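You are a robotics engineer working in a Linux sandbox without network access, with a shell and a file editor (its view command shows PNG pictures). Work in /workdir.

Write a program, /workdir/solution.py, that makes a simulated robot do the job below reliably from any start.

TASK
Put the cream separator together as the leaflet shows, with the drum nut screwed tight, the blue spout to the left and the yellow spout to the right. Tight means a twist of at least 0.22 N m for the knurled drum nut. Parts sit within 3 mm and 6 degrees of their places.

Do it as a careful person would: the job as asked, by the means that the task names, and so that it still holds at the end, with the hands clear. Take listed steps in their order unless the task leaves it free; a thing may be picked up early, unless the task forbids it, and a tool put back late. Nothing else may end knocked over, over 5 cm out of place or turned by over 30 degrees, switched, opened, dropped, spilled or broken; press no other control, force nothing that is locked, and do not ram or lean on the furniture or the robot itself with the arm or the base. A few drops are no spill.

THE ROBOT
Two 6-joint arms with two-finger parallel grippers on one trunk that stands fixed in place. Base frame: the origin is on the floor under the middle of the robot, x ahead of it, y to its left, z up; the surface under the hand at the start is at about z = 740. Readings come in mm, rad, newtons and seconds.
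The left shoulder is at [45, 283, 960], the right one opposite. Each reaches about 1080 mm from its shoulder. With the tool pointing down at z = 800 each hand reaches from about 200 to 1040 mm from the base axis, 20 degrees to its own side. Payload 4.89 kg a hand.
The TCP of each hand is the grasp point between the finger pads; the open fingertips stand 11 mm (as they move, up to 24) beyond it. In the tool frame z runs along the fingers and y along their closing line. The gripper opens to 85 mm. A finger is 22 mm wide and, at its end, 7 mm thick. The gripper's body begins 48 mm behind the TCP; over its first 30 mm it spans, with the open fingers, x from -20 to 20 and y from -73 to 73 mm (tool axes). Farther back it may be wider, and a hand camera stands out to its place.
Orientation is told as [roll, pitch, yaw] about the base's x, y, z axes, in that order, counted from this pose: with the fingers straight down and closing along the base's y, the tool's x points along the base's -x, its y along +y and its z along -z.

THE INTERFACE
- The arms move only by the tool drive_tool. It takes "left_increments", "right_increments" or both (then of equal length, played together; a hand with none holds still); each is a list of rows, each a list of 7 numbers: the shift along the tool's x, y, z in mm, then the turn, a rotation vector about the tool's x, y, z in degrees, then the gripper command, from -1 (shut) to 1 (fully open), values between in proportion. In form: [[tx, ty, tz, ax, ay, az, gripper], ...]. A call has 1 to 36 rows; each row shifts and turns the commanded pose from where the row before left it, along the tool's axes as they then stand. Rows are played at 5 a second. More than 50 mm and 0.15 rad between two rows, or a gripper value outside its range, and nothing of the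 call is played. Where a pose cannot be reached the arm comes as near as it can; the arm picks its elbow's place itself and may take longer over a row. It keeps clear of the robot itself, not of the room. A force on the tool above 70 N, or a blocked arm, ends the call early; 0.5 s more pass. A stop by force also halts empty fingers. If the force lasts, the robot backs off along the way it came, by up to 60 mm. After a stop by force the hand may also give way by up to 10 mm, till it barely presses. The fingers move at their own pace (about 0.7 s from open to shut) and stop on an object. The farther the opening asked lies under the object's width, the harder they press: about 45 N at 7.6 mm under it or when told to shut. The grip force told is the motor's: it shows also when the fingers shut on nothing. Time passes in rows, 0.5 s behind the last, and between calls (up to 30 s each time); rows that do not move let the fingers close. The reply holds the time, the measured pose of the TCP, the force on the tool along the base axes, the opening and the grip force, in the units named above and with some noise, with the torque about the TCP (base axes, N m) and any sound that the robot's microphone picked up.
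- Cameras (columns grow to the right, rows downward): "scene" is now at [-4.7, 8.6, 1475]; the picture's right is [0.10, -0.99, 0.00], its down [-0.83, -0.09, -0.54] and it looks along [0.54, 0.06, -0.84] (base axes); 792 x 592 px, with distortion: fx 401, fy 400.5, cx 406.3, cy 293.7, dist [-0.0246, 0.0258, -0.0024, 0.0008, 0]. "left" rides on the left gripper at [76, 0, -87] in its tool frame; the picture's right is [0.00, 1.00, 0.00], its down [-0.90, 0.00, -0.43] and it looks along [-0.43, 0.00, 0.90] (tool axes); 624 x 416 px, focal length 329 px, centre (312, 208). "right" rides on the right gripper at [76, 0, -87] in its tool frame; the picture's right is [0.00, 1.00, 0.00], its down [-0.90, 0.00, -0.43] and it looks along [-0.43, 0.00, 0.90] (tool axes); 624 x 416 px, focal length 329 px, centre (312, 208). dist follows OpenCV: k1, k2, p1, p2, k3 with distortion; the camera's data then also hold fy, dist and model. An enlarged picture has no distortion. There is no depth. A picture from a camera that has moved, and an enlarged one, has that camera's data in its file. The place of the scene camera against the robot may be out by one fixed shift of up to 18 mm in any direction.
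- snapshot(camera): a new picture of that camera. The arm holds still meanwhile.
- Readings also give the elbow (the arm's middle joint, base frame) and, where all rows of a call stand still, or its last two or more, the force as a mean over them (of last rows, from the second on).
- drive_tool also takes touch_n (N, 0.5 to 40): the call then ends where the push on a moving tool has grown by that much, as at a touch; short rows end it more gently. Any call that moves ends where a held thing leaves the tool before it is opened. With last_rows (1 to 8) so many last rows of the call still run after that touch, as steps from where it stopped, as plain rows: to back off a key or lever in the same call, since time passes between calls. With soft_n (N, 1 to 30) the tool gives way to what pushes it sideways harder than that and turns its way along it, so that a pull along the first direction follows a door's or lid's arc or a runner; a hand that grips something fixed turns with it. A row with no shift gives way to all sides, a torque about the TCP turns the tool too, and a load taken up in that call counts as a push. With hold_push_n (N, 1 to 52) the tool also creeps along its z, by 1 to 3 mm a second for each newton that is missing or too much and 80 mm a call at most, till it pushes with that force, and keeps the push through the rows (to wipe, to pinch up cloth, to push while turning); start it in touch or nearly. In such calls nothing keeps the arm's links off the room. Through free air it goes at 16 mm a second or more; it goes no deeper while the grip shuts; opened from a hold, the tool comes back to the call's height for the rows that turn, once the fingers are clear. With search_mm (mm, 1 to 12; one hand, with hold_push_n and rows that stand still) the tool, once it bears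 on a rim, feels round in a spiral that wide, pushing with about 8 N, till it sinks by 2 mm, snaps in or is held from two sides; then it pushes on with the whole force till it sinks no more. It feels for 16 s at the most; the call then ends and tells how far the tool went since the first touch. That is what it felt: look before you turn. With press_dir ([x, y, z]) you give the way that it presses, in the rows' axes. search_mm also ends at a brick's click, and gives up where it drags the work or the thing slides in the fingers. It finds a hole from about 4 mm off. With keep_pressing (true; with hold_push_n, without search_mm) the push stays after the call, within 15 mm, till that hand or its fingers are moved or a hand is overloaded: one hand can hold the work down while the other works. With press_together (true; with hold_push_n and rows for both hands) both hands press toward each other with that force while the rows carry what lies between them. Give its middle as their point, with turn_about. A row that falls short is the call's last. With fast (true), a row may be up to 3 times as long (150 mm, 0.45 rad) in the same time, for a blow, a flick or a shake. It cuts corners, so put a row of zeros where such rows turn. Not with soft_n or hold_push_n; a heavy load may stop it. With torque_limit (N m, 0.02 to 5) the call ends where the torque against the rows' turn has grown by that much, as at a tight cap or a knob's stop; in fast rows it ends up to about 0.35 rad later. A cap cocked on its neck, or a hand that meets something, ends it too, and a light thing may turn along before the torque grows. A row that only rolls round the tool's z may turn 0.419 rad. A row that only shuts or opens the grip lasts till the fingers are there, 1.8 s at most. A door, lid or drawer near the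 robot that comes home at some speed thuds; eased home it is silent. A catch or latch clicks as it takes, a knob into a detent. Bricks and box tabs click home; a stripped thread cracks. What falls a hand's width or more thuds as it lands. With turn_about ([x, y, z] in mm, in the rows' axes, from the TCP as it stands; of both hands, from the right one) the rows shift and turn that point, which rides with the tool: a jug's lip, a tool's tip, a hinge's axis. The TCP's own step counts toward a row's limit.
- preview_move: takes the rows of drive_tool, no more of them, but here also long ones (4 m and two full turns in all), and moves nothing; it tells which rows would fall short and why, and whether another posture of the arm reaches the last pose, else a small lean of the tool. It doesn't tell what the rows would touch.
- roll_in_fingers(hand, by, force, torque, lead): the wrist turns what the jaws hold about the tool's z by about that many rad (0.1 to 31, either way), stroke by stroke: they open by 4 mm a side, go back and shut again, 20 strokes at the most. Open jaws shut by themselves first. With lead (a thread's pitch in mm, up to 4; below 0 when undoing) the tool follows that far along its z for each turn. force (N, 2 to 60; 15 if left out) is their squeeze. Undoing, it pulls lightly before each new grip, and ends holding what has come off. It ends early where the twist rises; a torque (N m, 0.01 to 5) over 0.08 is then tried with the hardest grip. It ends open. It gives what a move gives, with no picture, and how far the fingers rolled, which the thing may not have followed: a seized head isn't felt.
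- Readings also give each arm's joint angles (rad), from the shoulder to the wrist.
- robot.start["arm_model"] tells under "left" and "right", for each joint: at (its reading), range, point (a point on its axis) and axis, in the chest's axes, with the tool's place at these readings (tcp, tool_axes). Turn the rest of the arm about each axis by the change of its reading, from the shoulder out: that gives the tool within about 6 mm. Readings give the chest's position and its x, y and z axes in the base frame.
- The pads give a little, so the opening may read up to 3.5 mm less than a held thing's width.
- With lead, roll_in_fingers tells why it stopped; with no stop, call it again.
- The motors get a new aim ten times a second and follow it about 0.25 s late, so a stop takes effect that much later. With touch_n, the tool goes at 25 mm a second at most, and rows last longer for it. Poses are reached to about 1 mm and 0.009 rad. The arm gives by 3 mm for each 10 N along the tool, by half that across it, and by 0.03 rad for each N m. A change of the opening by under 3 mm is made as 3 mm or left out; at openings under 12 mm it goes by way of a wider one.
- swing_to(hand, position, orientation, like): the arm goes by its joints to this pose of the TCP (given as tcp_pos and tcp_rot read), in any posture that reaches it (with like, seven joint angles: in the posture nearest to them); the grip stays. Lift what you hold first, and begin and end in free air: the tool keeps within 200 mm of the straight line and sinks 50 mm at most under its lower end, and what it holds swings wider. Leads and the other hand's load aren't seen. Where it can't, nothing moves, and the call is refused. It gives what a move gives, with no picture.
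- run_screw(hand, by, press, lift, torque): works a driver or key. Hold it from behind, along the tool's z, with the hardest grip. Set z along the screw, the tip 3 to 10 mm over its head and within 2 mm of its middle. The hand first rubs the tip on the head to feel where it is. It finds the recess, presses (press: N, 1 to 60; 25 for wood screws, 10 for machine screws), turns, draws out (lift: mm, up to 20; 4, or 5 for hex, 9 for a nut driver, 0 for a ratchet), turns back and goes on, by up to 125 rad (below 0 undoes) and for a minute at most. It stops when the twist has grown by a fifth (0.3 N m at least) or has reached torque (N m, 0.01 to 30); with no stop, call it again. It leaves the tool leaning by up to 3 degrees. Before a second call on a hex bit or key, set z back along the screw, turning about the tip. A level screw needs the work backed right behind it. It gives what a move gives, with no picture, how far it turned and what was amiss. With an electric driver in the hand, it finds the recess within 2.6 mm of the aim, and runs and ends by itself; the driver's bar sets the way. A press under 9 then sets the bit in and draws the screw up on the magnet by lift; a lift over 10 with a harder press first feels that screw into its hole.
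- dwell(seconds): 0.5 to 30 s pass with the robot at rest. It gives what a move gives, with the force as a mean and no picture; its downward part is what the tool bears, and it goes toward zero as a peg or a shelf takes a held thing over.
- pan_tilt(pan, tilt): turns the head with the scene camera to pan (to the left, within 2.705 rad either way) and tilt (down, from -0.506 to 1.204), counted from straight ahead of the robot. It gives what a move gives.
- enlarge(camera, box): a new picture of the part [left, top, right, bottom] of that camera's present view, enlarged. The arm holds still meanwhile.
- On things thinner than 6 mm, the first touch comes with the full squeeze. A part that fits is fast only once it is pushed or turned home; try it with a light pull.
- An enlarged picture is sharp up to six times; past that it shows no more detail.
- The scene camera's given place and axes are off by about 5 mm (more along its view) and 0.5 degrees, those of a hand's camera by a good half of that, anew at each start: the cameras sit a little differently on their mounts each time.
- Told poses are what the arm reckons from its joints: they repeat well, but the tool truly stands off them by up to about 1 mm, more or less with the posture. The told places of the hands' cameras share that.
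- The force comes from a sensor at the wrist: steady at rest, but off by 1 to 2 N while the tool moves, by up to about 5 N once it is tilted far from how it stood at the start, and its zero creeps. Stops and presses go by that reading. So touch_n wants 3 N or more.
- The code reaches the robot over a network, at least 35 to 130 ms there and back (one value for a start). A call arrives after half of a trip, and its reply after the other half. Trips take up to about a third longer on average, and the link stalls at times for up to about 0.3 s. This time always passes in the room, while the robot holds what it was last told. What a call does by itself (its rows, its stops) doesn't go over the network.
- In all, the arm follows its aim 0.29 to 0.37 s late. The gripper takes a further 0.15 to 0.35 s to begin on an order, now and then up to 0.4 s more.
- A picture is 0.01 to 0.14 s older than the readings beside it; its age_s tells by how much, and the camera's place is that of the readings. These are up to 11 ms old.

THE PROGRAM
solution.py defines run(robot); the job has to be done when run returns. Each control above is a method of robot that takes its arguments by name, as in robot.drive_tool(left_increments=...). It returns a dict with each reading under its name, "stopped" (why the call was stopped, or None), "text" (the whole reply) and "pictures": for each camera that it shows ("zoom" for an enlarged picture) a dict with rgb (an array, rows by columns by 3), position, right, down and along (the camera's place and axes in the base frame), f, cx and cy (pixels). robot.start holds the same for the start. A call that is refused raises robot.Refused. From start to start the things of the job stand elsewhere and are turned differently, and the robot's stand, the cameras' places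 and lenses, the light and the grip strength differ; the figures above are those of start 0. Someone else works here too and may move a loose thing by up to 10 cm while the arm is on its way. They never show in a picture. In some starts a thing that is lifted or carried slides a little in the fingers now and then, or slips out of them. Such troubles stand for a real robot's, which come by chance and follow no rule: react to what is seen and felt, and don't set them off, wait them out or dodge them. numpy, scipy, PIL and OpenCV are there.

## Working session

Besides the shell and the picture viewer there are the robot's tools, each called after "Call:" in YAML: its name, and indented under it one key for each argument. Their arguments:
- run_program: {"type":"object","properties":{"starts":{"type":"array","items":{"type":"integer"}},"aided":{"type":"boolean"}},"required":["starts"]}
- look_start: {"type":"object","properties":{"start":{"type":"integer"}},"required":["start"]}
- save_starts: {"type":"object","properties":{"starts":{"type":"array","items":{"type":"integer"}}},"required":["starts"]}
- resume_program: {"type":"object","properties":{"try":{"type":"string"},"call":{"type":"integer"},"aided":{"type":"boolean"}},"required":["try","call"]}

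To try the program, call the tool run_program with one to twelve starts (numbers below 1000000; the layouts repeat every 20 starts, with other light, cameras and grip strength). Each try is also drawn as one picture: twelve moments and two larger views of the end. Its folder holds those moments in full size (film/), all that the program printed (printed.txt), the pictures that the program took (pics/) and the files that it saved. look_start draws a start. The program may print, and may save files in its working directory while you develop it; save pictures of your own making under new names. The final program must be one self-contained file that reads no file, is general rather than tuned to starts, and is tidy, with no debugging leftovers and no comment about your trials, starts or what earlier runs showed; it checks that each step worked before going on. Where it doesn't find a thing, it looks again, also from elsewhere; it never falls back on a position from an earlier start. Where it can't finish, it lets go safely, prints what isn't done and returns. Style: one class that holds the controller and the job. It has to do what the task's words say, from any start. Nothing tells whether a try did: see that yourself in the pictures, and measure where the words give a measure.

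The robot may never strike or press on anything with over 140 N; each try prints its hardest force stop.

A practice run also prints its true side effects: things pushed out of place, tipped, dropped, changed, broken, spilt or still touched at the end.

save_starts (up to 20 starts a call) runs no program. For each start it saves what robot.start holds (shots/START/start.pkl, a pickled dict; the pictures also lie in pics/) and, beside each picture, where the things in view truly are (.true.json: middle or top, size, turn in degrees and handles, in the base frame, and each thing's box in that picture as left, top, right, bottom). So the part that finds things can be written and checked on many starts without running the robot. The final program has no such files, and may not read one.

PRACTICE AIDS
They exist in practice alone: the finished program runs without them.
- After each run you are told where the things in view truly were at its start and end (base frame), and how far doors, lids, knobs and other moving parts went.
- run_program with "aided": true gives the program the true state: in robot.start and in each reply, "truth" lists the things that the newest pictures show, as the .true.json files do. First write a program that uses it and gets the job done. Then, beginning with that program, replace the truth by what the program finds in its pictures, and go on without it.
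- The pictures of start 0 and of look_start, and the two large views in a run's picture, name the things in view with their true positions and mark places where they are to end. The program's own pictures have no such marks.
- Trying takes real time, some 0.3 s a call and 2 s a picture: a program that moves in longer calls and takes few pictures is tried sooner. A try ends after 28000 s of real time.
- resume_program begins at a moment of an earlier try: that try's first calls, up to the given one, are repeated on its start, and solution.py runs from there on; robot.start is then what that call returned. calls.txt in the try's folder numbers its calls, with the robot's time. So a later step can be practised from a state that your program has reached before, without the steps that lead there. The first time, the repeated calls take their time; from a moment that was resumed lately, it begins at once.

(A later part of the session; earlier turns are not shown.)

View /workdir/runs/043_start1020/film.png

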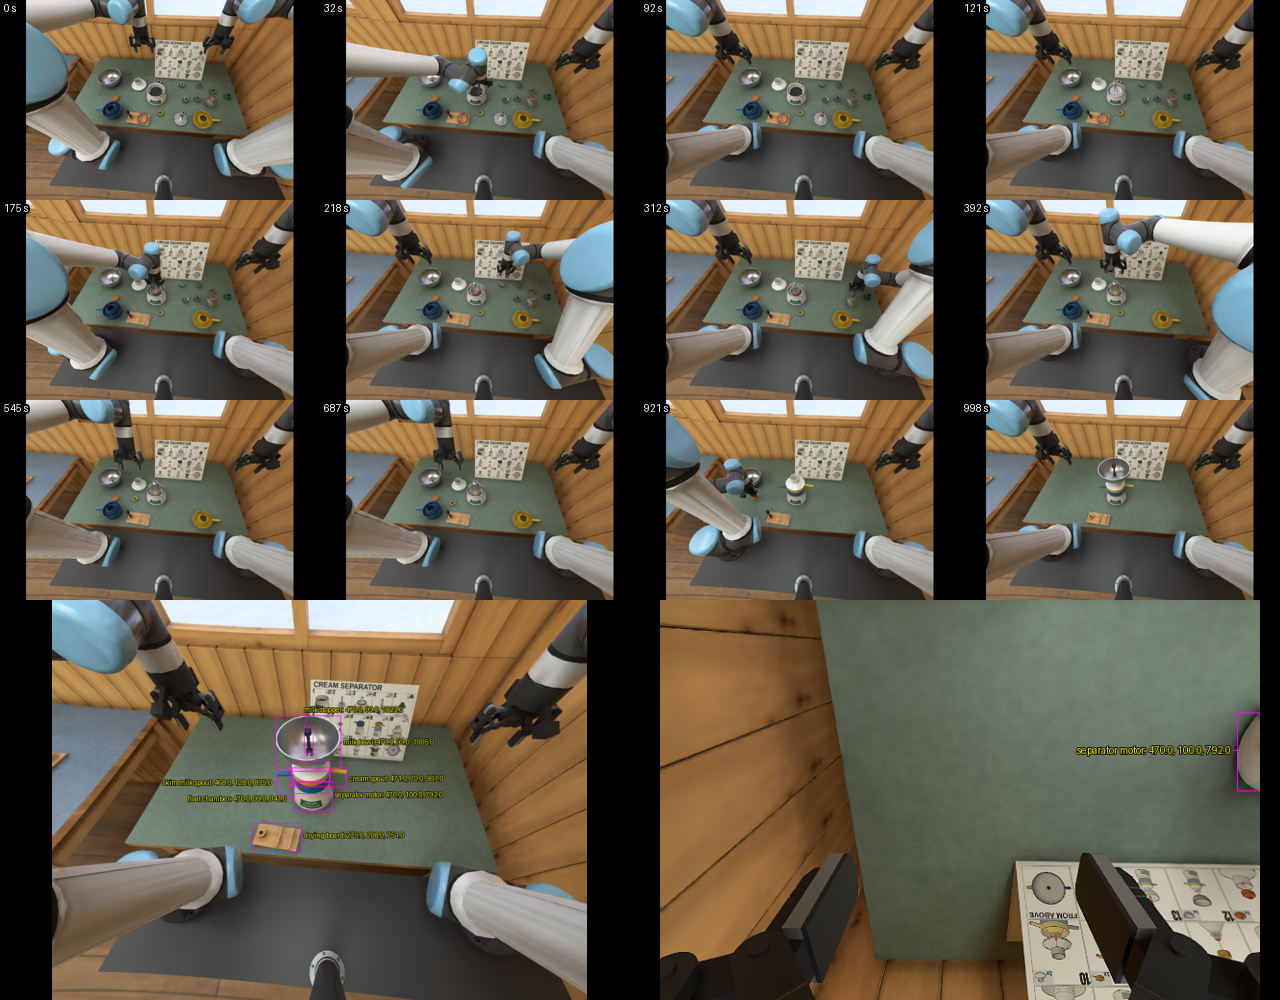

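```bash
cd /workdir; python3 - <<'E'
from PIL import Image, ImageDraw
import glob,os
ds=sorted(glob.glob('runs/043_start*'))
W=Image.new('RGB',(1600,810))
for i,d in enumerate(ds):
    im=Image.open(sorted(glob.glob(d+'/film/*.png'))[-1]).convert('RGB'); w,h=im.size
    im=im.crop((int(.12*w),int(.12*h),int(.88*w),int(.8*h))).resize((400,270),Image.LANCZOS)
    ImageDraw.Draw(im).text((4,4),d[-4:],fill='red'); W.paste(im,((i%4)*400,(i//4)*270))
W.save('t.png')
E
ls runs/043_start1016/pics | wc -l; ls runs/043_start1016/pics | tr '\n' ' ' | cut -c1-1500; cat runs/043_start1016/pics/383_zoom.json | cut -c1-600; grep -n roll runs/043_start1016/calls.txt
```

```text
186
000_left.json 000_left.png 000_right.json 000_right.png 000_scene.json 000_scene.png 003_left.json 003_left.png 004_right.json 004_right.png 007_left.json 007_left.png 008_right.json 008_right.png 010_left.json 010_left.png 011_right.json 011_right.png 013_left.json 013_left.png 014_right.json 014_right.png 019_zoom.json 019_zoom.png 023_zoom.json 023_zoom.png 026_zoom.json 026_zoom.png 030_zoom.json 030_zoom.png 033_zoom.json 033_zoom.png 038_zoom.json 038_zoom.png 042_zoom.json 042_zoom.png 045_zoom.json 045_zoom.png 049_zoom.json 049_zoom.png 052_zoom.json 052_zoom.png 057_zoom.json 057_zoom.png 061_left.json 061_left.png 067_zoom.json 067_zoom.png 071_zoom.json 071_zoom.png 074_zoom.json 074_zoom.png 078_zoom.json 078_zoom.png 083_zoom.json 083_zoom.png 090_zoom.json 090_zoom.png 094_zoom.json 094_zoom.png 097_zoom.json 097_zoom.png 102_zoom.json 102_zoom.png 109_zoom.json 109_zoom.png 113_zoom.json 113_zoom.png 116_zoom.json 116_zoom.png 121_zoom.json 121_zoom.png 128_zoom.json 128_zoom.png 133_zoom.json 133_zoom.png 136_zoom.json 136_zoom.png 141_zoom.json 141_zoom.png 148_zoom.json 148_zoom.png 151_zoom.json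 151_zoom.png 155_zoom.json 155_zoom.png 159_zoom.json 159_zoom.png 166_zoom.json 166_zoom.png 169_zoom.json 169_zoom.png 173_zoom.json 173_zoom.png 177_zoom.json 177_zoom.png 184_zoom.json 184_zoom.png 187_zoom.json 187_zoom.png 191_zoom.json 191_zoom.png 195_zoom.json 195_zoom.png 202_zoom.json 202_zoom.png 205_zoom.json 205_zoom.png 208_zoom.json 208_zoom.png 213
{"position": [480.8, 88.9, 1210.8], "right": [0.0081, 1.0, 0.0045], "down": [0.9029, -0.0093, 0.4298], "along": [0.4298, 0.0006, -0.9029], "f": 697.4, "cx": 312.0, "cy": 252.6, "age_s": 0.094}
234:234 466.1 s roll_in_fingers
235:235 509.8 s roll_in_fingers
236:236 525.4 s roll_in_fingers
```

View /workdir/t.png

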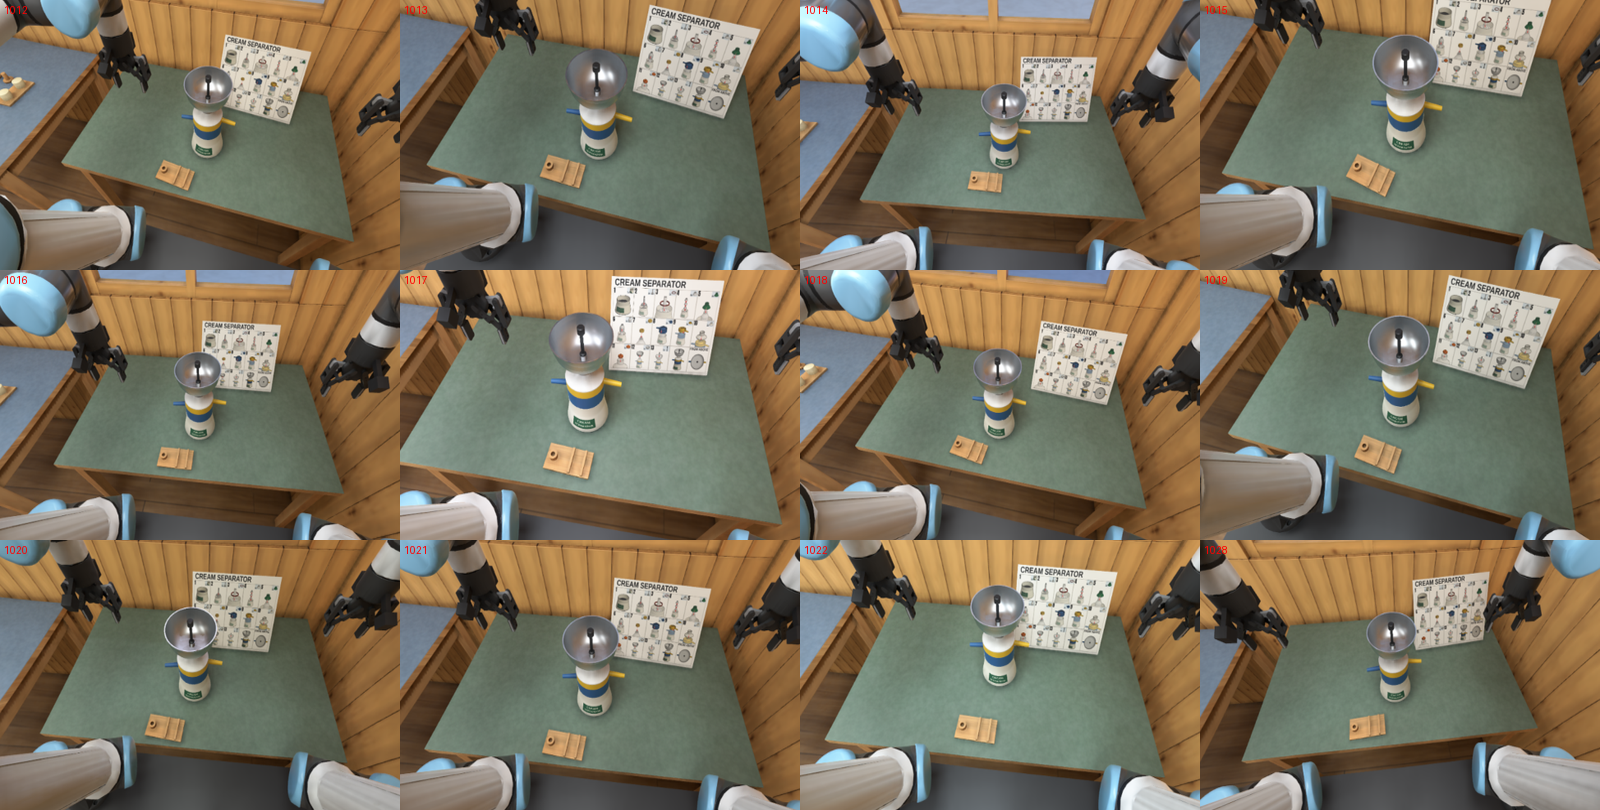

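```bash
cd /workdir; python3 - <<'E'
from PIL import Image, ImageDraw
import glob,os
ds=sorted(glob.glob('runs/043_start*'))
W=Image.new('RGB',(1680,4*187))
for i,d in enumerate(ds):
    calls=[l.split() for l in open(d+'/calls.txt') if l[0].isdigit()]
    pics=[p for p in sorted(glob.glob(d+'/pics/*.png')) if '/000_' not in p]
    shots=[k for k,c in enumerate(calls) if c[3] in('enlarge','snapshot')]
    rolls=[k for k,c in enumerate(calls) if c[3]=='roll_in_fingers']
    print(d[-4:],len(shots),len(pics),'rolls',len(rolls),[round(float(calls[k][1])-float(calls[k-1][1])) for k in rolls])
    j=next(n for n,k in enumerate(shots) if k>rolls[-1])
    for r,p in enumerate((pics[j],pics[-9])):
        im=Image.open(p).convert('RGB').resize((280,187)); ImageDraw.Draw(im).text((4,4),d[-4:],fill='red')
        W.paste(im,((i%6)*280,(2*r+i//6)*187))
W.save('t.png')
E
```

```text
1012 88 88 rolls 3 [42, 42, 16]
1013 102 102 rolls 3 [41, 44, 16]
1014 88 88 rolls 3 [42, 34, 25]
1015 102 102 rolls 3 [43, 46, 28]
1016 90 90 rolls 3 [43, 44, 16]
1017 87 87 rolls 3 [41, 43, 17]
1018 90 90 rolls 3 [32, 42, 24]
1019 87 87 rolls 3 [41, 43, 16]
1020 146 146 rolls 3 [32, 42, 25]
1021 87 87 rolls 3 [42, 43, 26]
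1022 109 109 rolls 3 [41, 42, 27]
1028 109 109 rolls 3 [42, 44, 16]
```

View /workdir/t.png

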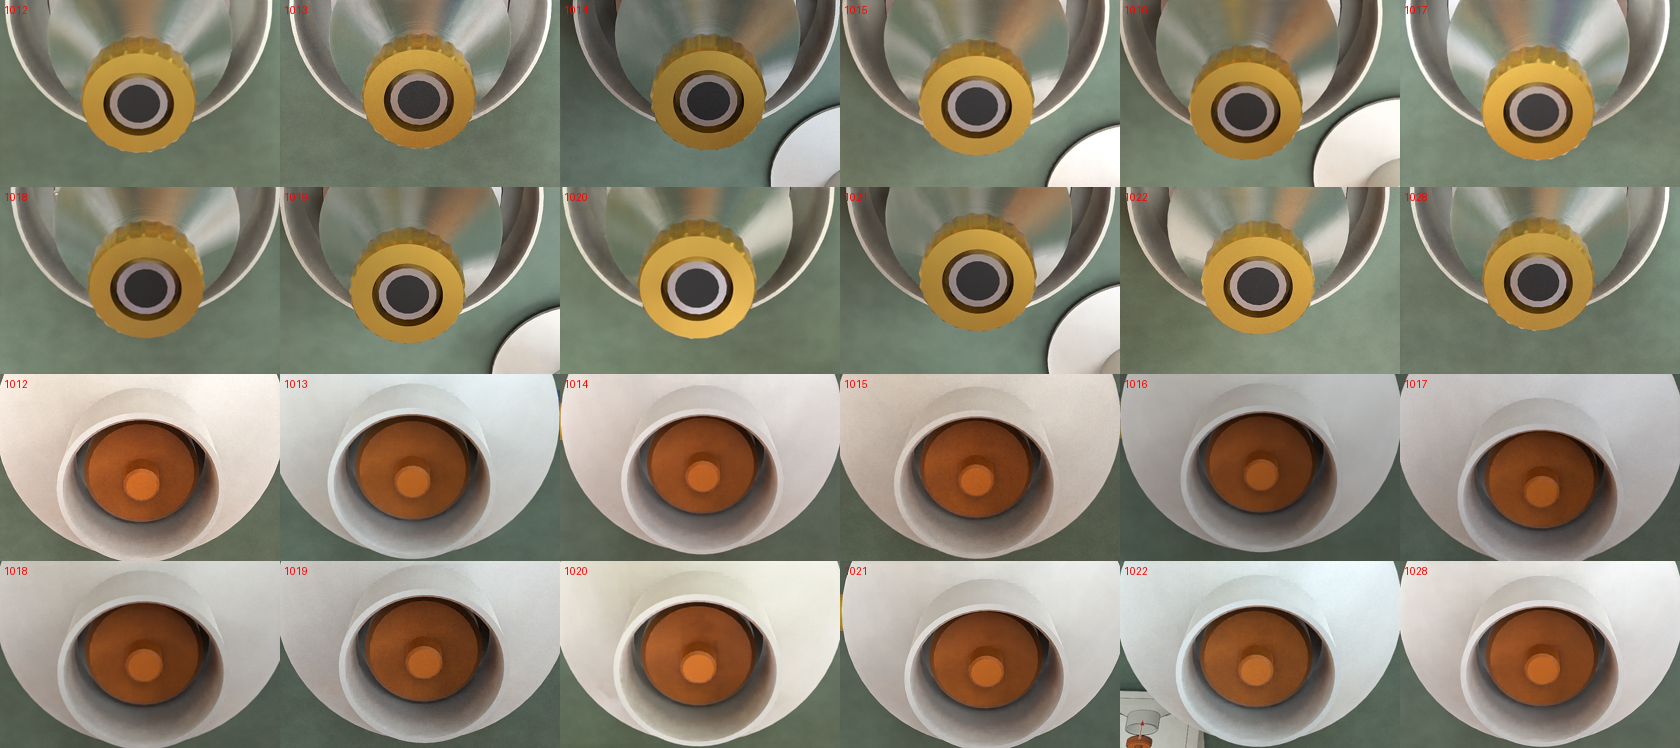

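Call:
run_program:
  starts: [1023,1024,1025,1026,1027,1029,1030,1031]

```text
start 1023: the program ran to its end; ended at 746 s after 368 calls; force stops 0; side effects: none; picture: runs/044_start1023/film.png
truly, at the start (base frame, mm): separator motor middle [504.0, 102.0, 792.0], turned -179.0 degrees; drum base middle [338.0, -59.0, 799.0], turned 39.0 degrees; rubber seal middle [295.0, 183.0, 759.0], turned -93.0 degrees; cone disc middle [456.0, -74.0, 753.0], turned -110.0 degrees; cone disc middle [461.0, -169.0, 753.0], turned 90.0 degrees; cone disc middle [450.0, -274.0, 753.0], turned -152.0 degrees; cone disc middle [589.0, -28.0, 753.0], turned -90.0 degrees; cone disc middle [545.0, -108.0, 753.0], turned -78.0 degrees; cone disc middle [583.0, -224.0, 753.0], turned -79.0 degrees; parting disc middle [561.0, -416.0, 755.0], turned 109.0 degrees; drum hood middle [392.0, -455.0, 786.0], turned -75.0 degrees; skim milk spout middle [309.0, 440.0, 777.0], turned 96.0 degrees; cream spout middle [321.0, -270.0, 763.0], turned -89.0 degrees; float chamber middle [578.0, 286.0, 771.0], turned -82.0 degrees; float middle [450.0, 282.0, 752.0], turned -1.0 degrees; milk bowl middle [514.0, 525.0, 781.0], turned -161.0 degrees
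truly, at the end (base frame, mm): separator motor middle [504.0, 100.0, 792.0], turned -90.0 degrees; drum base middle [504.0, 101.0, 873.0], turned 91.0 degrees; skim milk spout middle [504.0, 128.0, 875.0], turned 90.0 degrees; cream spout middle [504.0, 71.0, 907.0], turned -90.0 degrees; float chamber middle [503.0, 100.0, 941.0], turned -82.0 degrees; milk bowl middle [503.0, 101.0, 1005.0], turned -161.0 degrees; milk stopper middle [502.0, 101.0, 1023.0], turned -93.0 degrees; knurled drum nut middle [504.0, 101.0, 927.0], turned -82.0 degrees; drying board middle [297.0, 215.0, 751.0], turned -93.0 degrees
The separator is assembled.

start 1024: the program ran to its end; ended at 1219 s after 747 calls; force stops 0; side effects: none; picture: runs/044_start1024/film.png
truly, at the start (base frame, mm): separator motor middle [565.0, 153.0, 792.0], turned -91.0 degrees; drum base middle [390.0, -16.0, 799.0], turned -93.0 degrees; rubber seal middle [388.0, 208.0, 759.0], turned -84.0 degrees; cone disc middle [704.0, 70.0, 753.0], turned 121.0 degrees; cone disc middle [532.0, -10.0, 753.0], turned 118.0 degrees; cone disc middle [562.0, -117.0, 753.0], turned -179.0 degrees; cone disc middle [744.0, 182.0, 753.0], turned 67.0 degrees; cone disc middle [643.0, -42.0, 753.0], turned 4.0 degrees; cone disc middle [675.0, -152.0, 753.0], turned -14.0 degrees; parting disc middle [658.0, -314.0, 755.0], turned -88.0 degrees; drum hood middle [556.0, -310.0, 786.0], turned -162.0 degrees; skim milk spout middle [407.0, 511.0, 777.0], turned 89.0 degrees; cream spout middle [393.0, -201.0, 763.0], turned -92.0 degrees; float chamber middle [603.0, 369.0, 771.0], turned -89.0 degrees; float middle [493.0, 286.0, 752.0], turned -106.0 degrees; milk bowl middle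 [642.0, 593.0, 781.0], turned -9.0 degrees
truly, at the end (base frame, mm): separator motor middle [565.0, 153.0, 792.0], turned -91.0 degrees; drum base middle [565.0, 152.0, 873.0], turned -91.0 degrees; rubber seal middle [406.0, 178.0, 752.0], turned -83.0 degrees; cone disc middle [704.0, 70.0, 753.0], turned 121.0 degrees; cone disc middle [532.0, -10.0, 753.0], turned 118.0 degrees; cone disc middle [562.0, -117.0, 753.0], turned -179.0 degrees; cone disc middle [744.0, 182.0, 753.0], turned 67.0 degrees; cone disc middle [643.0, -42.0, 753.0], turned 4.0 degrees; cone disc middle [675.0, -152.0, 753.0], turned -14.0 degrees; parting disc middle [658.0, -314.0, 755.0], turned -88.0 degrees; drum hood middle [556.0, -310.0, 786.0], turned -162.0 degrees; skim milk spout middle [407.0, 511.0, 777.0], turned 89.0 degrees; cream spout middle [393.0, -201.0, 763.0], turned -92.0 degrees; float chamber middle [603.0, 369.0, 771.0], turned -89.0 degrees; float middle [505.0, 291.0, 752.0], turned -106.0 degrees; milk bowl middle [642.0, 593.0, 781.0], turned -9.0 degrees
Trouble: stopped in row 7 (left hand): the held thing left the tool; the commanded pose is now the measured one.
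Trouble: stopped in row 6 (left hand): the held thing left the tool; the commanded pose is now the measured one.
Trouble: the seal could not be gripped.
Trouble: the seal could not be gripped.
Trouble: stopped in row 5 (left hand): the held thing left the tool; the commanded pose is now the measured one.
Trouble: the seal could not be gripped.
Trouble: the seal could not be gripped.
Stopped: the seal could not be gripped. Not fitted: seal, disc, disc, disc, disc, disc, disc, parting disc, hood, nut, blue spout, yellow spout, chamber, float, bowl, stopper.

start 1025: the program ran to its end; ended at 859 s after 455 calls; force stops 0; side effects: none; picture: runs/044_start1025/film.png
truly, at the start (base frame, mm): separator motor middle [520.0, 150.0, 792.0], turned -90.0 degrees; drum base middle [368.0, -38.0, 799.0], turned -90.0 degrees; rubber seal middle [332.0, 220.0, 759.0], turned -95.0 degrees; cone disc middle [471.0, 5.0, 753.0], turned -85.0 degrees; cone disc middle [550.0, -17.0, 753.0], turned -95.0 degrees; cone disc middle [501.0, -164.0, 753.0], turned -87.0 degrees; cone disc middle [669.0, 109.0, 753.0], turned -98.0 degrees; cone disc middle [664.0, 8.0, 753.0], turned -98.0 degrees; cone disc middle [622.0, -120.0, 753.0], turned -25.0 degrees; parting disc middle [436.0, -373.0, 755.0], turned 139.0 degrees; drum hood middle [607.0, -349.0, 786.0], turned -91.0 degrees; skim milk spout middle [373.0, 514.0, 777.0], turned 82.0 degrees; cream spout middle [383.0, -204.0, 763.0], turned -92.0 degrees; float chamber middle [533.0, 371.0, 771.0], turned -89.0 degrees; float middle [691.0, 214.0, 752.0], turned -46.0 degrees; milk bowl middle [625.0, 568.0, 781.0], turned 91.0 degrees
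truly, at the end (base frame, mm): separator motor middle [520.0, 150.0, 792.0], turned -90.0 degrees; skim milk spout middle [520.0, 179.0, 875.0], turned 90.0 degrees; cream spout middle [520.0, 121.0, 907.0], turned -90.0 degrees; float chamber middle [519.0, 150.0, 941.0], turned -89.0 degrees; float middle [519.0, 149.0, 953.0], turned -46.0 degrees; milk bowl middle [519.0, 149.0, 1005.0], turned 95.0 degrees; milk stopper middle [518.0, 149.0, 1023.0], turned -94.0 degrees; drying board middle [334.0, 252.0, 751.0], turned -95.0 degrees
Trouble: stopped in row 4 (left hand): the held thing left the tool; the commanded pose is now the measured one.
Trouble: stopped in row 5 (right hand): the held thing left the tool; the commanded pose is now the measured one.
Trouble: stopped in row 6 (right hand): the held thing left the tool; the commanded pose is now the measured one.
Trouble: stopped in row 6 (left hand): the held thing left the tool; the commanded pose is now the measured one.
The separator is assembled.

start 1026: the program ran to its end; ended at 720 s after 346 calls; force stops 0; side effects: none; picture: runs/044_start1026/film.png
truly, at the start (base frame, mm): separator motor middle [470.0, 100.0, 792.0], turned -90.0 degrees; drum base middle [355.0, -53.0, 799.0], turned 0.0 degrees; rubber seal middle [278.0, 161.0, 759.0], turned -97.0 degrees; cone disc middle [628.0, 96.0, 753.0], turned 61.0 degrees; cone disc middle [423.0, -159.0, 753.0], turned -145.0 degrees; cone disc middle [538.0, -267.0, 753.0], turned 101.0 degrees; cone disc middle [619.0, -18.0, 753.0], turned 103.0 degrees; cone disc middle [615.0, -115.0, 753.0], turned 109.0 degrees; cone disc middle [494.0, -63.0, 753.0], turned 92.0 degrees; parting disc middle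 [547.0, -388.0, 755.0], turned 43.0 degrees; drum hood middle [389.0, -464.0, 786.0], turned -17.0 degrees; skim milk spout middle [301.0, 458.0, 777.0], turned 89.0 degrees; cream spout middle [298.0, -222.0, 763.0], turned -90.0 degrees; float chamber middle [545.0, 300.0, 771.0], turned -66.0 degrees; float middle [402.0, 278.0, 752.0], turned -111.0 degrees; milk bowl middle [532.0, 533.0, 781.0], turned -139.0 degrees
truly, at the end (base frame, mm): separator motor middle [470.0, 100.0, 792.0], turned -90.0 degrees; drum base middle [470.0, 100.0, 873.0], turned -89.0 degrees; rubber seal middle [470.0, 101.0, 825.0], turned -84.0 degrees; cone disc middle [470.0, 100.0, 840.0], turned 62.0 degrees; cone disc middle [470.0, 100.0, 872.0], turned -143.0 degrees; cone disc middle [470.0, 100.0, 864.0], turned 110.0 degrees; cone disc middle [470.0, 100.0, 848.0], turned 95.0 degrees; skim milk spout middle [471.0, 130.0, 875.0], turned 90.0 degrees; cream spout middle [470.0, 71.0, 907.0], turned -90.0 degrees; float chamber middle [470.0, 100.0, 941.0], turned -66.0 degrees; float middle [470.0, 100.0, 953.0], turned -111.0 degrees; milk bowl middle [470.0, 100.0, 1005.0], turned -143.0 degrees; milk stopper middle [469.0, 100.0, 1023.0], turned -98.0 degrees; knurled drum nut middle [470.0, 100.0, 927.0], turned 102.0 degrees; drying board middle [282.0, 193.0, 751.0], turned -97.0 degrees
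The separator is assembled.

start 1027: the program ran to its end; ended at 691 s after 345 calls; force stops 0; side effects: none; picture: runs/044_start1027/film.png
truly, at the start (base frame, mm): separator motor middle [455.0, 77.0, 792.0], turned -100.0 degrees; drum base middle [284.0, -147.0, 799.0], turned -97.0 degrees; rubber seal middle [297.0, 71.0, 759.0], turned -94.0 degrees; cone disc middle [602.0, 21.0, 753.0], turned -152.0 degrees; cone disc middle [427.0, -184.0, 753.0], turned 150.0 degrees; cone disc middle [458.0, -318.0, 753.0], turned -86.0 degrees; cone disc middle [561.0, -91.0, 753.0], turned -87.0 degrees; cone disc middle [543.0, -189.0, 753.0], turned 73.0 degrees; cone disc middle [609.0, -304.0, 753.0], turned -172.0 degrees; parting disc middle [489.0, -483.0, 755.0], turned 43.0 degrees; drum hood middle [416.0, -79.0, 786.0], turned -98.0 degrees; skim milk spout middle [316.0, 403.0, 777.0], turned 92.0 degrees; cream spout middle [324.0, -343.0, 763.0], turned -89.0 degrees; float chamber middle [678.0, 206.0, 771.0], turned -67.0 degrees; float middle [517.0, 242.0, 752.0], turned 20.0 degrees; milk bowl middle [580.0, 540.0, 781.0], turned -34.0 degrees
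truly, at the end (base frame, mm): separator motor middle [454.0, 76.0, 792.0], turned -90.0 degrees; rubber seal middle [455.0, 76.0, 825.0], turned -63.0 degrees; drum hood middle [455.0, 76.0, 874.0], turned -98.0 degrees; skim milk spout middle [455.0, 105.0, 875.0], turned 90.0 degrees; cream spout middle [455.0, 47.0, 907.0], turned -90.0 degrees; float chamber middle [454.0, 76.0, 941.0], turned -67.0 degrees; float middle [454.0, 76.0, 953.0], turned 20.0 degrees; milk bowl middle [454.0, 76.0, 1005.0], turned -35.0 degrees; milk stopper middle [454.0, 76.0, 1023.0], turned -94.0 degrees; leaflet middle [772.0, -257.0, 873.0], turned -92.0 degrees
The separator is assembled.

start 1029: the program ran to its end; ended at 707 s after 353 calls; force stops 0; side effects: none; picture: runs/044_start1029/film.png
truly, at the start (base frame, mm): separator motor middle [459.0, 159.0, 792.0], turned -92.0 degrees; drum base middle [293.0, -54.0, 799.0], turned -87.0 degrees; rubber seal middle [296.0, 220.0, 759.0], turned -86.0 degrees; cone disc middle [438.0, 17.0, 753.0], turned -112.0 degrees; cone disc middle [464.0, -94.0, 753.0], turned -99.0 degrees; cone disc middle [471.0, -196.0, 753.0], turned -86.0 degrees; cone disc middle [545.0, 0.0, 753.0], turned -77.0 degrees; cone disc middle [619.0, -97.0, 753.0], turned -91.0 degrees; cone disc middle [577.0, -248.0, 753.0], turned -100.0 degrees; parting disc middle [611.0, -369.0, 755.0], turned 87.0 degrees; drum hood middle [460.0, -372.0, 786.0], turned 139.0 degrees; skim milk spout middle [354.0, 482.0, 777.0], turned 115.0 degrees; cream spout middle [311.0, -236.0, 763.0], turned -91.0 degrees; float chamber middle [549.0, 338.0, 771.0], turned 101.0 degrees; float middle [608.0, 137.0, 752.0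], turned -22.0 degrees; milk bowl middle [604.0, 539.0, 781.0], turned 87.0 degrees
truly, at the end (base frame, mm): separator motor middle [459.0, 159.0, 792.0], turned -92.0 degrees; drum base middle [459.0, 158.0, 873.0], turned -91.0 degrees; rubber seal middle [459.0, 159.0, 825.0], turned -56.0 degrees; cone disc middle [458.0, 158.0, 840.0], turned -123.0 degrees; cone disc middle [458.0, 158.0, 856.0], turned -98.0 degrees; cone disc middle [458.0, 159.0, 872.0], turned -85.0 degrees; cone disc middle [458.0, 158.0, 848.0], turned -73.0 degrees; cone disc middle [458.0, 158.0, 864.0], turned -90.0 degrees; skim milk spout middle [459.0, 188.0, 875.0], turned 90.0 degrees; cream spout middle [458.0, 129.0, 907.0], turned -91.0 degrees; float chamber middle [458.0, 158.0, 941.0], turned 101.0 degrees; float middle [459.0, 158.0, 953.0], turned -22.0 degrees; milk bowl middle [459.0, 158.0, 1005.0], turned 86.0 degrees; milk stopper middle [458.0, 158.0, 1023.0], turned -86.0 degrees; knurled drum nut middle [459.0, 158.0, 927.0], turned 174.0 degrees; drying board middle [294.0, 252.0, 751.0], turned -86.0 degrees
The separator is assembled.

start 1030: the program ran to its end; ended at 757 s after 356 calls; force stops 0; side effects: none; picture: runs/044_start1030/film.png
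truly, at the start (base frame, mm): separator motor middle [565.0, 43.0, 792.0], turned -175.0 degrees; drum base middle [454.0, -136.0, 799.0], turned -172.0 degrees; rubber seal middle [386.0, 139.0, 759.0], turned -83.0 degrees; cone disc middle [576.0, -101.0, 753.0], turned -97.0 degrees; cone disc middle [586.0, -199.0, 753.0], turned 167.0 degrees; cone disc middle [572.0, -290.0, 753.0], turned -62.0 degrees; cone disc middle [707.0, 42.0, 753.0], turned 133.0 degrees; cone disc middle [724.0, -56.0, 753.0], turned 161.0 degrees; cone disc middle [718.0, -170.0, 753.0], turned -174.0 degrees; parting disc middle [599.0, -493.0, 755.0], turned -82.0 degrees; drum hood middle [679.0, -392.0, 786.0], turned -8.0 degrees; skim milk spout middle [458.0, 427.0, 777.0], turned 86.0 degrees; cream spout middle [403.0, -317.0, 763.0], turned -96.0 degrees; float chamber middle [727.0, 233.0, 771.0], turned -127.0 degrees; float middle [543.0, 203.0, 752.0], turned -87.0 degrees; milk bowl middle [691.0, 479.0, 781.0], turned 131.0 degrees
truly, at the end (base frame, mm): separator motor middle [566.0, 43.0, 792.0], turned -91.0 degrees; drum base middle [566.0, 44.0, 873.0], turned -90.0 degrees; rubber seal middle [566.0, 43.0, 825.0], turned -82.0 degrees; cone disc middle [566.0, 44.0, 848.0], turned -82.0 degrees; cone disc middle [566.0, 44.0, 864.0], turned 167.0 degrees; cone disc middle [565.0, 44.0, 840.0], turned 136.0 degrees; skim milk spout middle [566.0, 72.0, 875.0], turned 89.0 degrees; cream spout middle [566.0, 14.0, 907.0], turned -91.0 degrees; float chamber middle [566.0, 43.0, 941.0], turned -126.0 degrees; float middle [567.0, 42.0, 953.0], turned -117.0 degrees; milk bowl middle [566.0, 43.0, 1005.0], turned 131.0 degrees; milk stopper middle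 [566.0, 43.0, 1023.0], turned -82.0 degrees; knurled drum nut middle [566.0, 44.0, 927.0], turned -83.0 degrees; drying board middle [382.0, 171.0, 751.0], turned -83.0 degrees
The separator is assembled.

start 1031: the program ran to its end; ended at 930 s after 477 calls; force stops 0; side effects: none; picture: runs/044_start1031/film.png
truly, at the start (base frame, mm): separator motor middle [452.0, 115.0, 792.0], turned 175.0 degrees; drum base middle [336.0, -54.0, 799.0], turned -93.0 degrees; rubber seal middle [293.0, 132.0, 759.0], turned -88.0 degrees; cone disc middle [486.0, -23.0, 753.0], turned -82.0 degrees; cone disc middle [458.0, -102.0, 753.0], turned 96.0 degrees; cone disc middle [455.0, -180.0, 753.0], turned -90.0 degrees; cone disc middle [608.0, 79.0, 753.0], turned -141.0 degrees; cone disc middle [588.0, -54.0, 753.0], turned -153.0 degrees; cone disc middle [624.0, -166.0, 753.0], turned -85.0 degrees; parting disc middle [548.0, -308.0, 755.0], turned 36.0 degrees; drum hood middle [445.0, -267.0, 786.0], turned -86.0 degrees; skim milk spout middle [409.0, 531.0, 777.0], turned 105.0 degrees; cream spout middle [306.0, -220.0, 763.0], turned -96.0 degrees; float chamber middle [489.0, 291.0, 771.0], turned -92.0 degrees; float middle [366.0, 315.0, 752.0], turned -91.0 degrees; milk bowl middle [630.0, 526.0, 781.0], turned -160.0 degrees
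truly, at the end (base frame, mm): separator motor middle [451.0, 115.0, 792.0], turned -90.0 degrees; skim milk spout middle [451.0, 144.0, 875.0], turned 90.0 degrees; cream spout middle [452.0, 86.0, 907.0], turned -90.0 degrees; float chamber middle [451.0, 115.0, 941.0], turned -92.0 degrees; float middle [452.0, 115.0, 953.0], turned -91.0 degrees; milk bowl middle [451.0, 115.0, 1005.0], turned -160.0 degrees; milk stopper middle [451.0, 115.0, 1023.0], turned -88.0 degrees; drying board middle [292.0, 164.0, 751.0], turned -88.0 degrees
Trouble: stopped in row 9 (right hand): the held thing left the tool; the commanded pose is now the measured one.
Trouble: stopped in row 7 (right hand): the held thing left the tool; the commanded pose is now the measured one.
Trouble: stopped in row 5 (left hand): the held thing left the tool; the commanded pose is now the measured one.
The separator is assembled.
```

```bash
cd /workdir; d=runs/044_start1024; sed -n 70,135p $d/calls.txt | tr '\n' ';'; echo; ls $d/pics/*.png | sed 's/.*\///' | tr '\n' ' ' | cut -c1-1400
```

```text
70 109.6 s snapshot;71 111.8 s drive_tool;72 111.8 s snapshot;73 111.9 s snapshot;74 129.1 s drive_tool;75 129.1 s preview_move;76 131.9 s drive_tool;77 131.9 s enlarge;78 132.0 s preview_move;79 135.2 s drive_tool;80 135.2 s enlarge;81 135.3 s preview_move;82 137.9 s drive_tool;83 137.9 s enlarge;84 138.1 s preview_move;85 140.6 s drive_tool;86 140.7 s enlarge;87 142.5 s drive_tool;88 145.4 s drive_tool;89 145.5 s enlarge;90 147.1 s drive_tool;91 148.8 s drive_tool;92 151.8 s drive_tool;93 151.8 s enlarge;94 153.0 s drive_tool;95 156.3 s drive_tool;96 157.6 s drive_tool;97 159.8 s drive_tool;98 162.0 s drive_tool;99 162.0 s enlarge;100 162.3 s preview_move;101 167.4 s drive_tool;102 167.5 s enlarge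;103 169.6 s drive_tool;104 171.5 s drive_tool;105 171.6 s enlarge;106 173.0 s drive_tool;107 174.7 s drive_tool;108 176.4 s drive_tool;109 177.8 s drive_tool;110 179.7 s drive_tool;111 181.2 s drive_tool;112 184.0 s drive_tool;113 184.0 s snapshot;114 184.1 s snapshot;115 186.2 s drive_tool;116 186.3 s snapshot;117 186.3 s snapshot;118 188.6 s drive_tool;119 188.7 s snapshot;120 188.7 s snapshot;121 190.9 s drive_tool;122 190.9 s snapshot;123 191.0 s snapshot;124 204.4 s drive_tool;125 204.4 s preview_move;126 207.2 s drive_tool;127 207.2 s enlarge;128 210.4 s drive_tool;129 210.4 s enlarge;130 210.7 s preview_move;131 216.4 s drive_tool;132 216.4 s enlarge;133 217.1 s preview_move;134 221.6 s drive_tool;135 221.7 s snapshot;
000_left.png 000_right.png 000_scene.png 003_left.png 004_right.png 007_left.png 008_right.png 010_left.png 011_right.png 013_left.png 014_right.png 019_zoom.png 023_zoom.png 026_zoom.png 030_zoom.png 033_zoom.png 038_zoom.png 042_zoom.png 045_zoom.png 049_zoom.png 052_zoom.png 057_zoom.png 061_zoom.png 065_zoom.png 075_left.png 076_right.png 078_left.png 079_right.png 081_left.png 082_right.png 085_left.png 086_right.png 091_zoom.png 094_zoom.png 098_zoom.png 101_zoom.png 105_zoom.png 109_zoom.png 116_zoom.png 120_zoom.png 123_zoom.png 132_left.png 133_right.png 136_left.png 137_right.png 139_left.png 140_right.png 142_left.png 143_right.png 148_zoom.png 150_zoom.png 154_zoom.png 157_left.png 160_zoom.png 164_zoom.png 167_zoom.png 171_zoom.png 174_zoom.png 184_zoom.png 187_zoom.png 198_zoom.png 201_zoom.png 211_zoom.png 214_zoom.png 224_zoom.png 227_zoom.png 237_zoom.png 240_zoom.png 250_zoom.png 253_zoom.png 263_zoom.png 266_zoom.png 275_zoom.png 279_zoom.png 288_left.png 289_right.png 292_left.png 293_right.png 295_left.png 296_right.png 298_left.png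 299_right.png 302_zoom.png 305_zoom.png 309_zoom.png 318_zoom.png 321_zoom.png 331_zoom.png 334_zoom.png 344_zoom.png 347_zoom.png 356_zoom.png 360_zoom.png 369_zoom.png 372_zoom.png 382_zoom.png 385_zoom.png 394_zoom.png 397_zoom.png 407_zoom.png 410_zoom.png 420_zoom.png 423_zoom.png 432_left.png 433_right.png 435_left.png 436
```

View /workdir/runs/044_start1024/film.png

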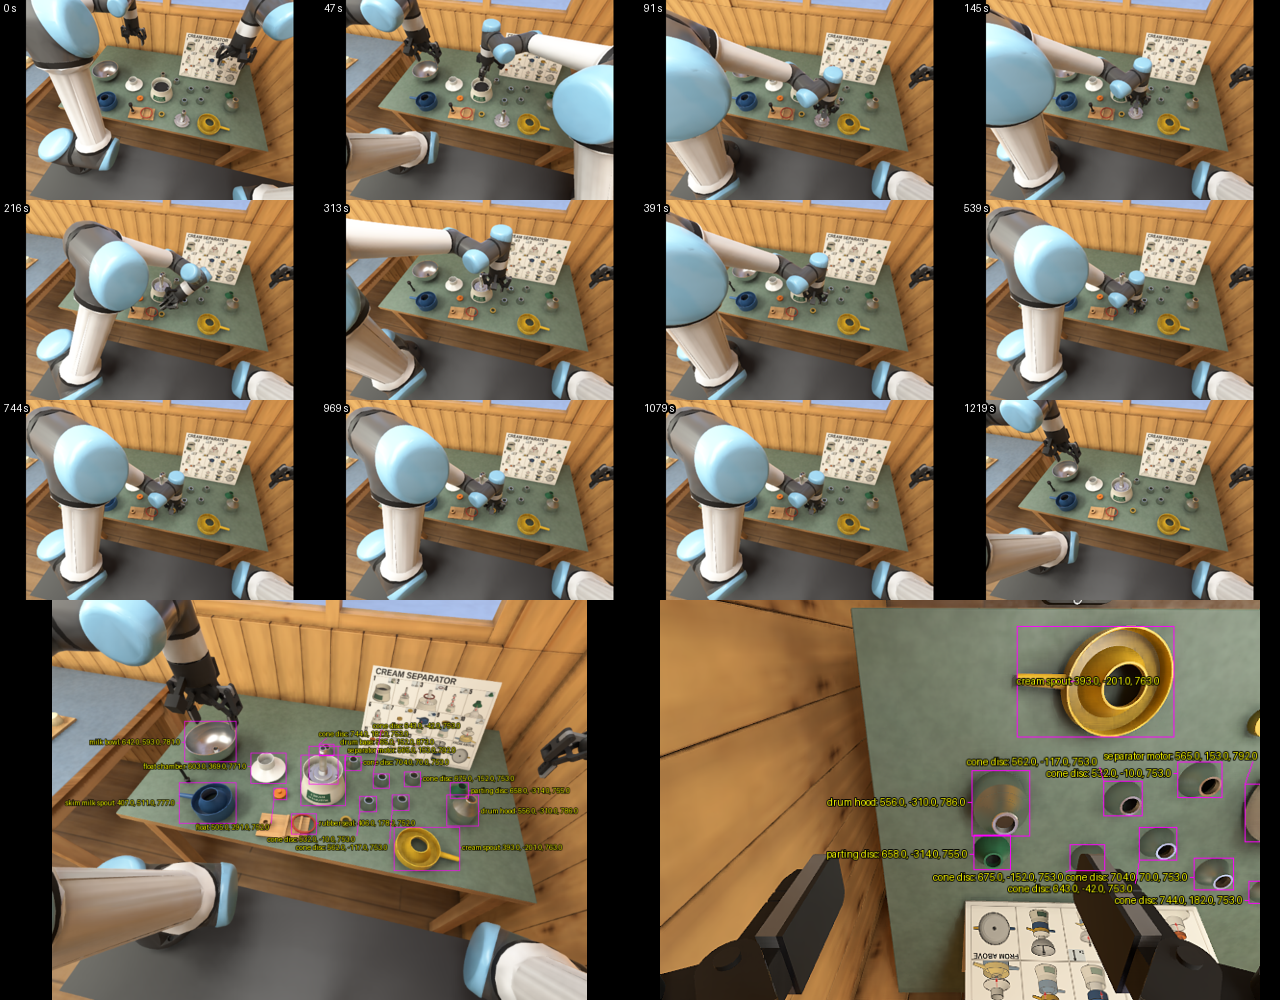

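```bash
cd /workdir; python3 - <<'E'
from PIL import Image, ImageDraw
d='runs/044_start1024/pics/'
fs='116_zoom 120_zoom 123_zoom 132_left 136_left 148_zoom 150_zoom 154_zoom 157_left 160_zoom 164_zoom 167_zoom 171_zoom 174_zoom 184_zoom 187_zoom 198_zoom 201_zoom 275_zoom 279_zoom'.split()
W=Image.new('RGB',(1800,4*240))
for i,f in enumerate(fs):
    im=Image.open(d+f+'.png').convert('RGB').resize((360,240)); ImageDraw.Draw(im).text((4,4),f,fill='yellow'); W.paste(im,((i%5)*360,(i//5)*240))
W.save('t.png')
E
sed -n 135,175p runs/044_start1024/calls.txt | tr '\n' ';'; ls runs/044_start1024/film
```

```text
135 221.7 s snapshot;136 221.9 s preview_move;137 224.2 s drive_tool;138 224.2 s enlarge;139 224.3 s preview_move;140 228.1 s drive_tool;141 228.1 s enlarge;142 228.2 s preview_move;143 232.9 s drive_tool;144 232.9 s enlarge;145 247.3 s preview_move;146 249.8 s drive_tool;147 249.9 s enlarge;148 251.7 s drive_tool;149 254.0 s drive_tool;150 254.1 s enlarge;151 256.3 s drive_tool;152 258.0 s drive_tool;153 260.0 s drive_tool;154 262.7 s drive_tool;155 264.1 s drive_tool;156 267.2 s drive_tool;157 267.6 s preview_move;158 271.4 s drive_tool;159 271.4 s enlarge;160 273.2 s drive_tool;161 275.5 s drive_tool;162 275.6 s enlarge;163 277.1 s drive_tool;164 278.9 s drive_tool;165 283.4 s drive_tool;166 286.6 s drive_tool;167 287.9 s drive_tool;168 290.6 s drive_tool;169 291.0 s preview_move;170 295.9 s drive_tool;171 296.0 s enlarge;172 297.8 s drive_tool;173 299.9 s drive_tool;174 299.9 s enlarge;175 302.0 s drive_tool;00_0s.png
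01_47s.png
02_91s.png
03_145s.png
04_216s.png
05_313s.png
06_391s.png
07_539s.png
08_744s.png
09_969s.png
10_1079s.png
11_1219s.png
```

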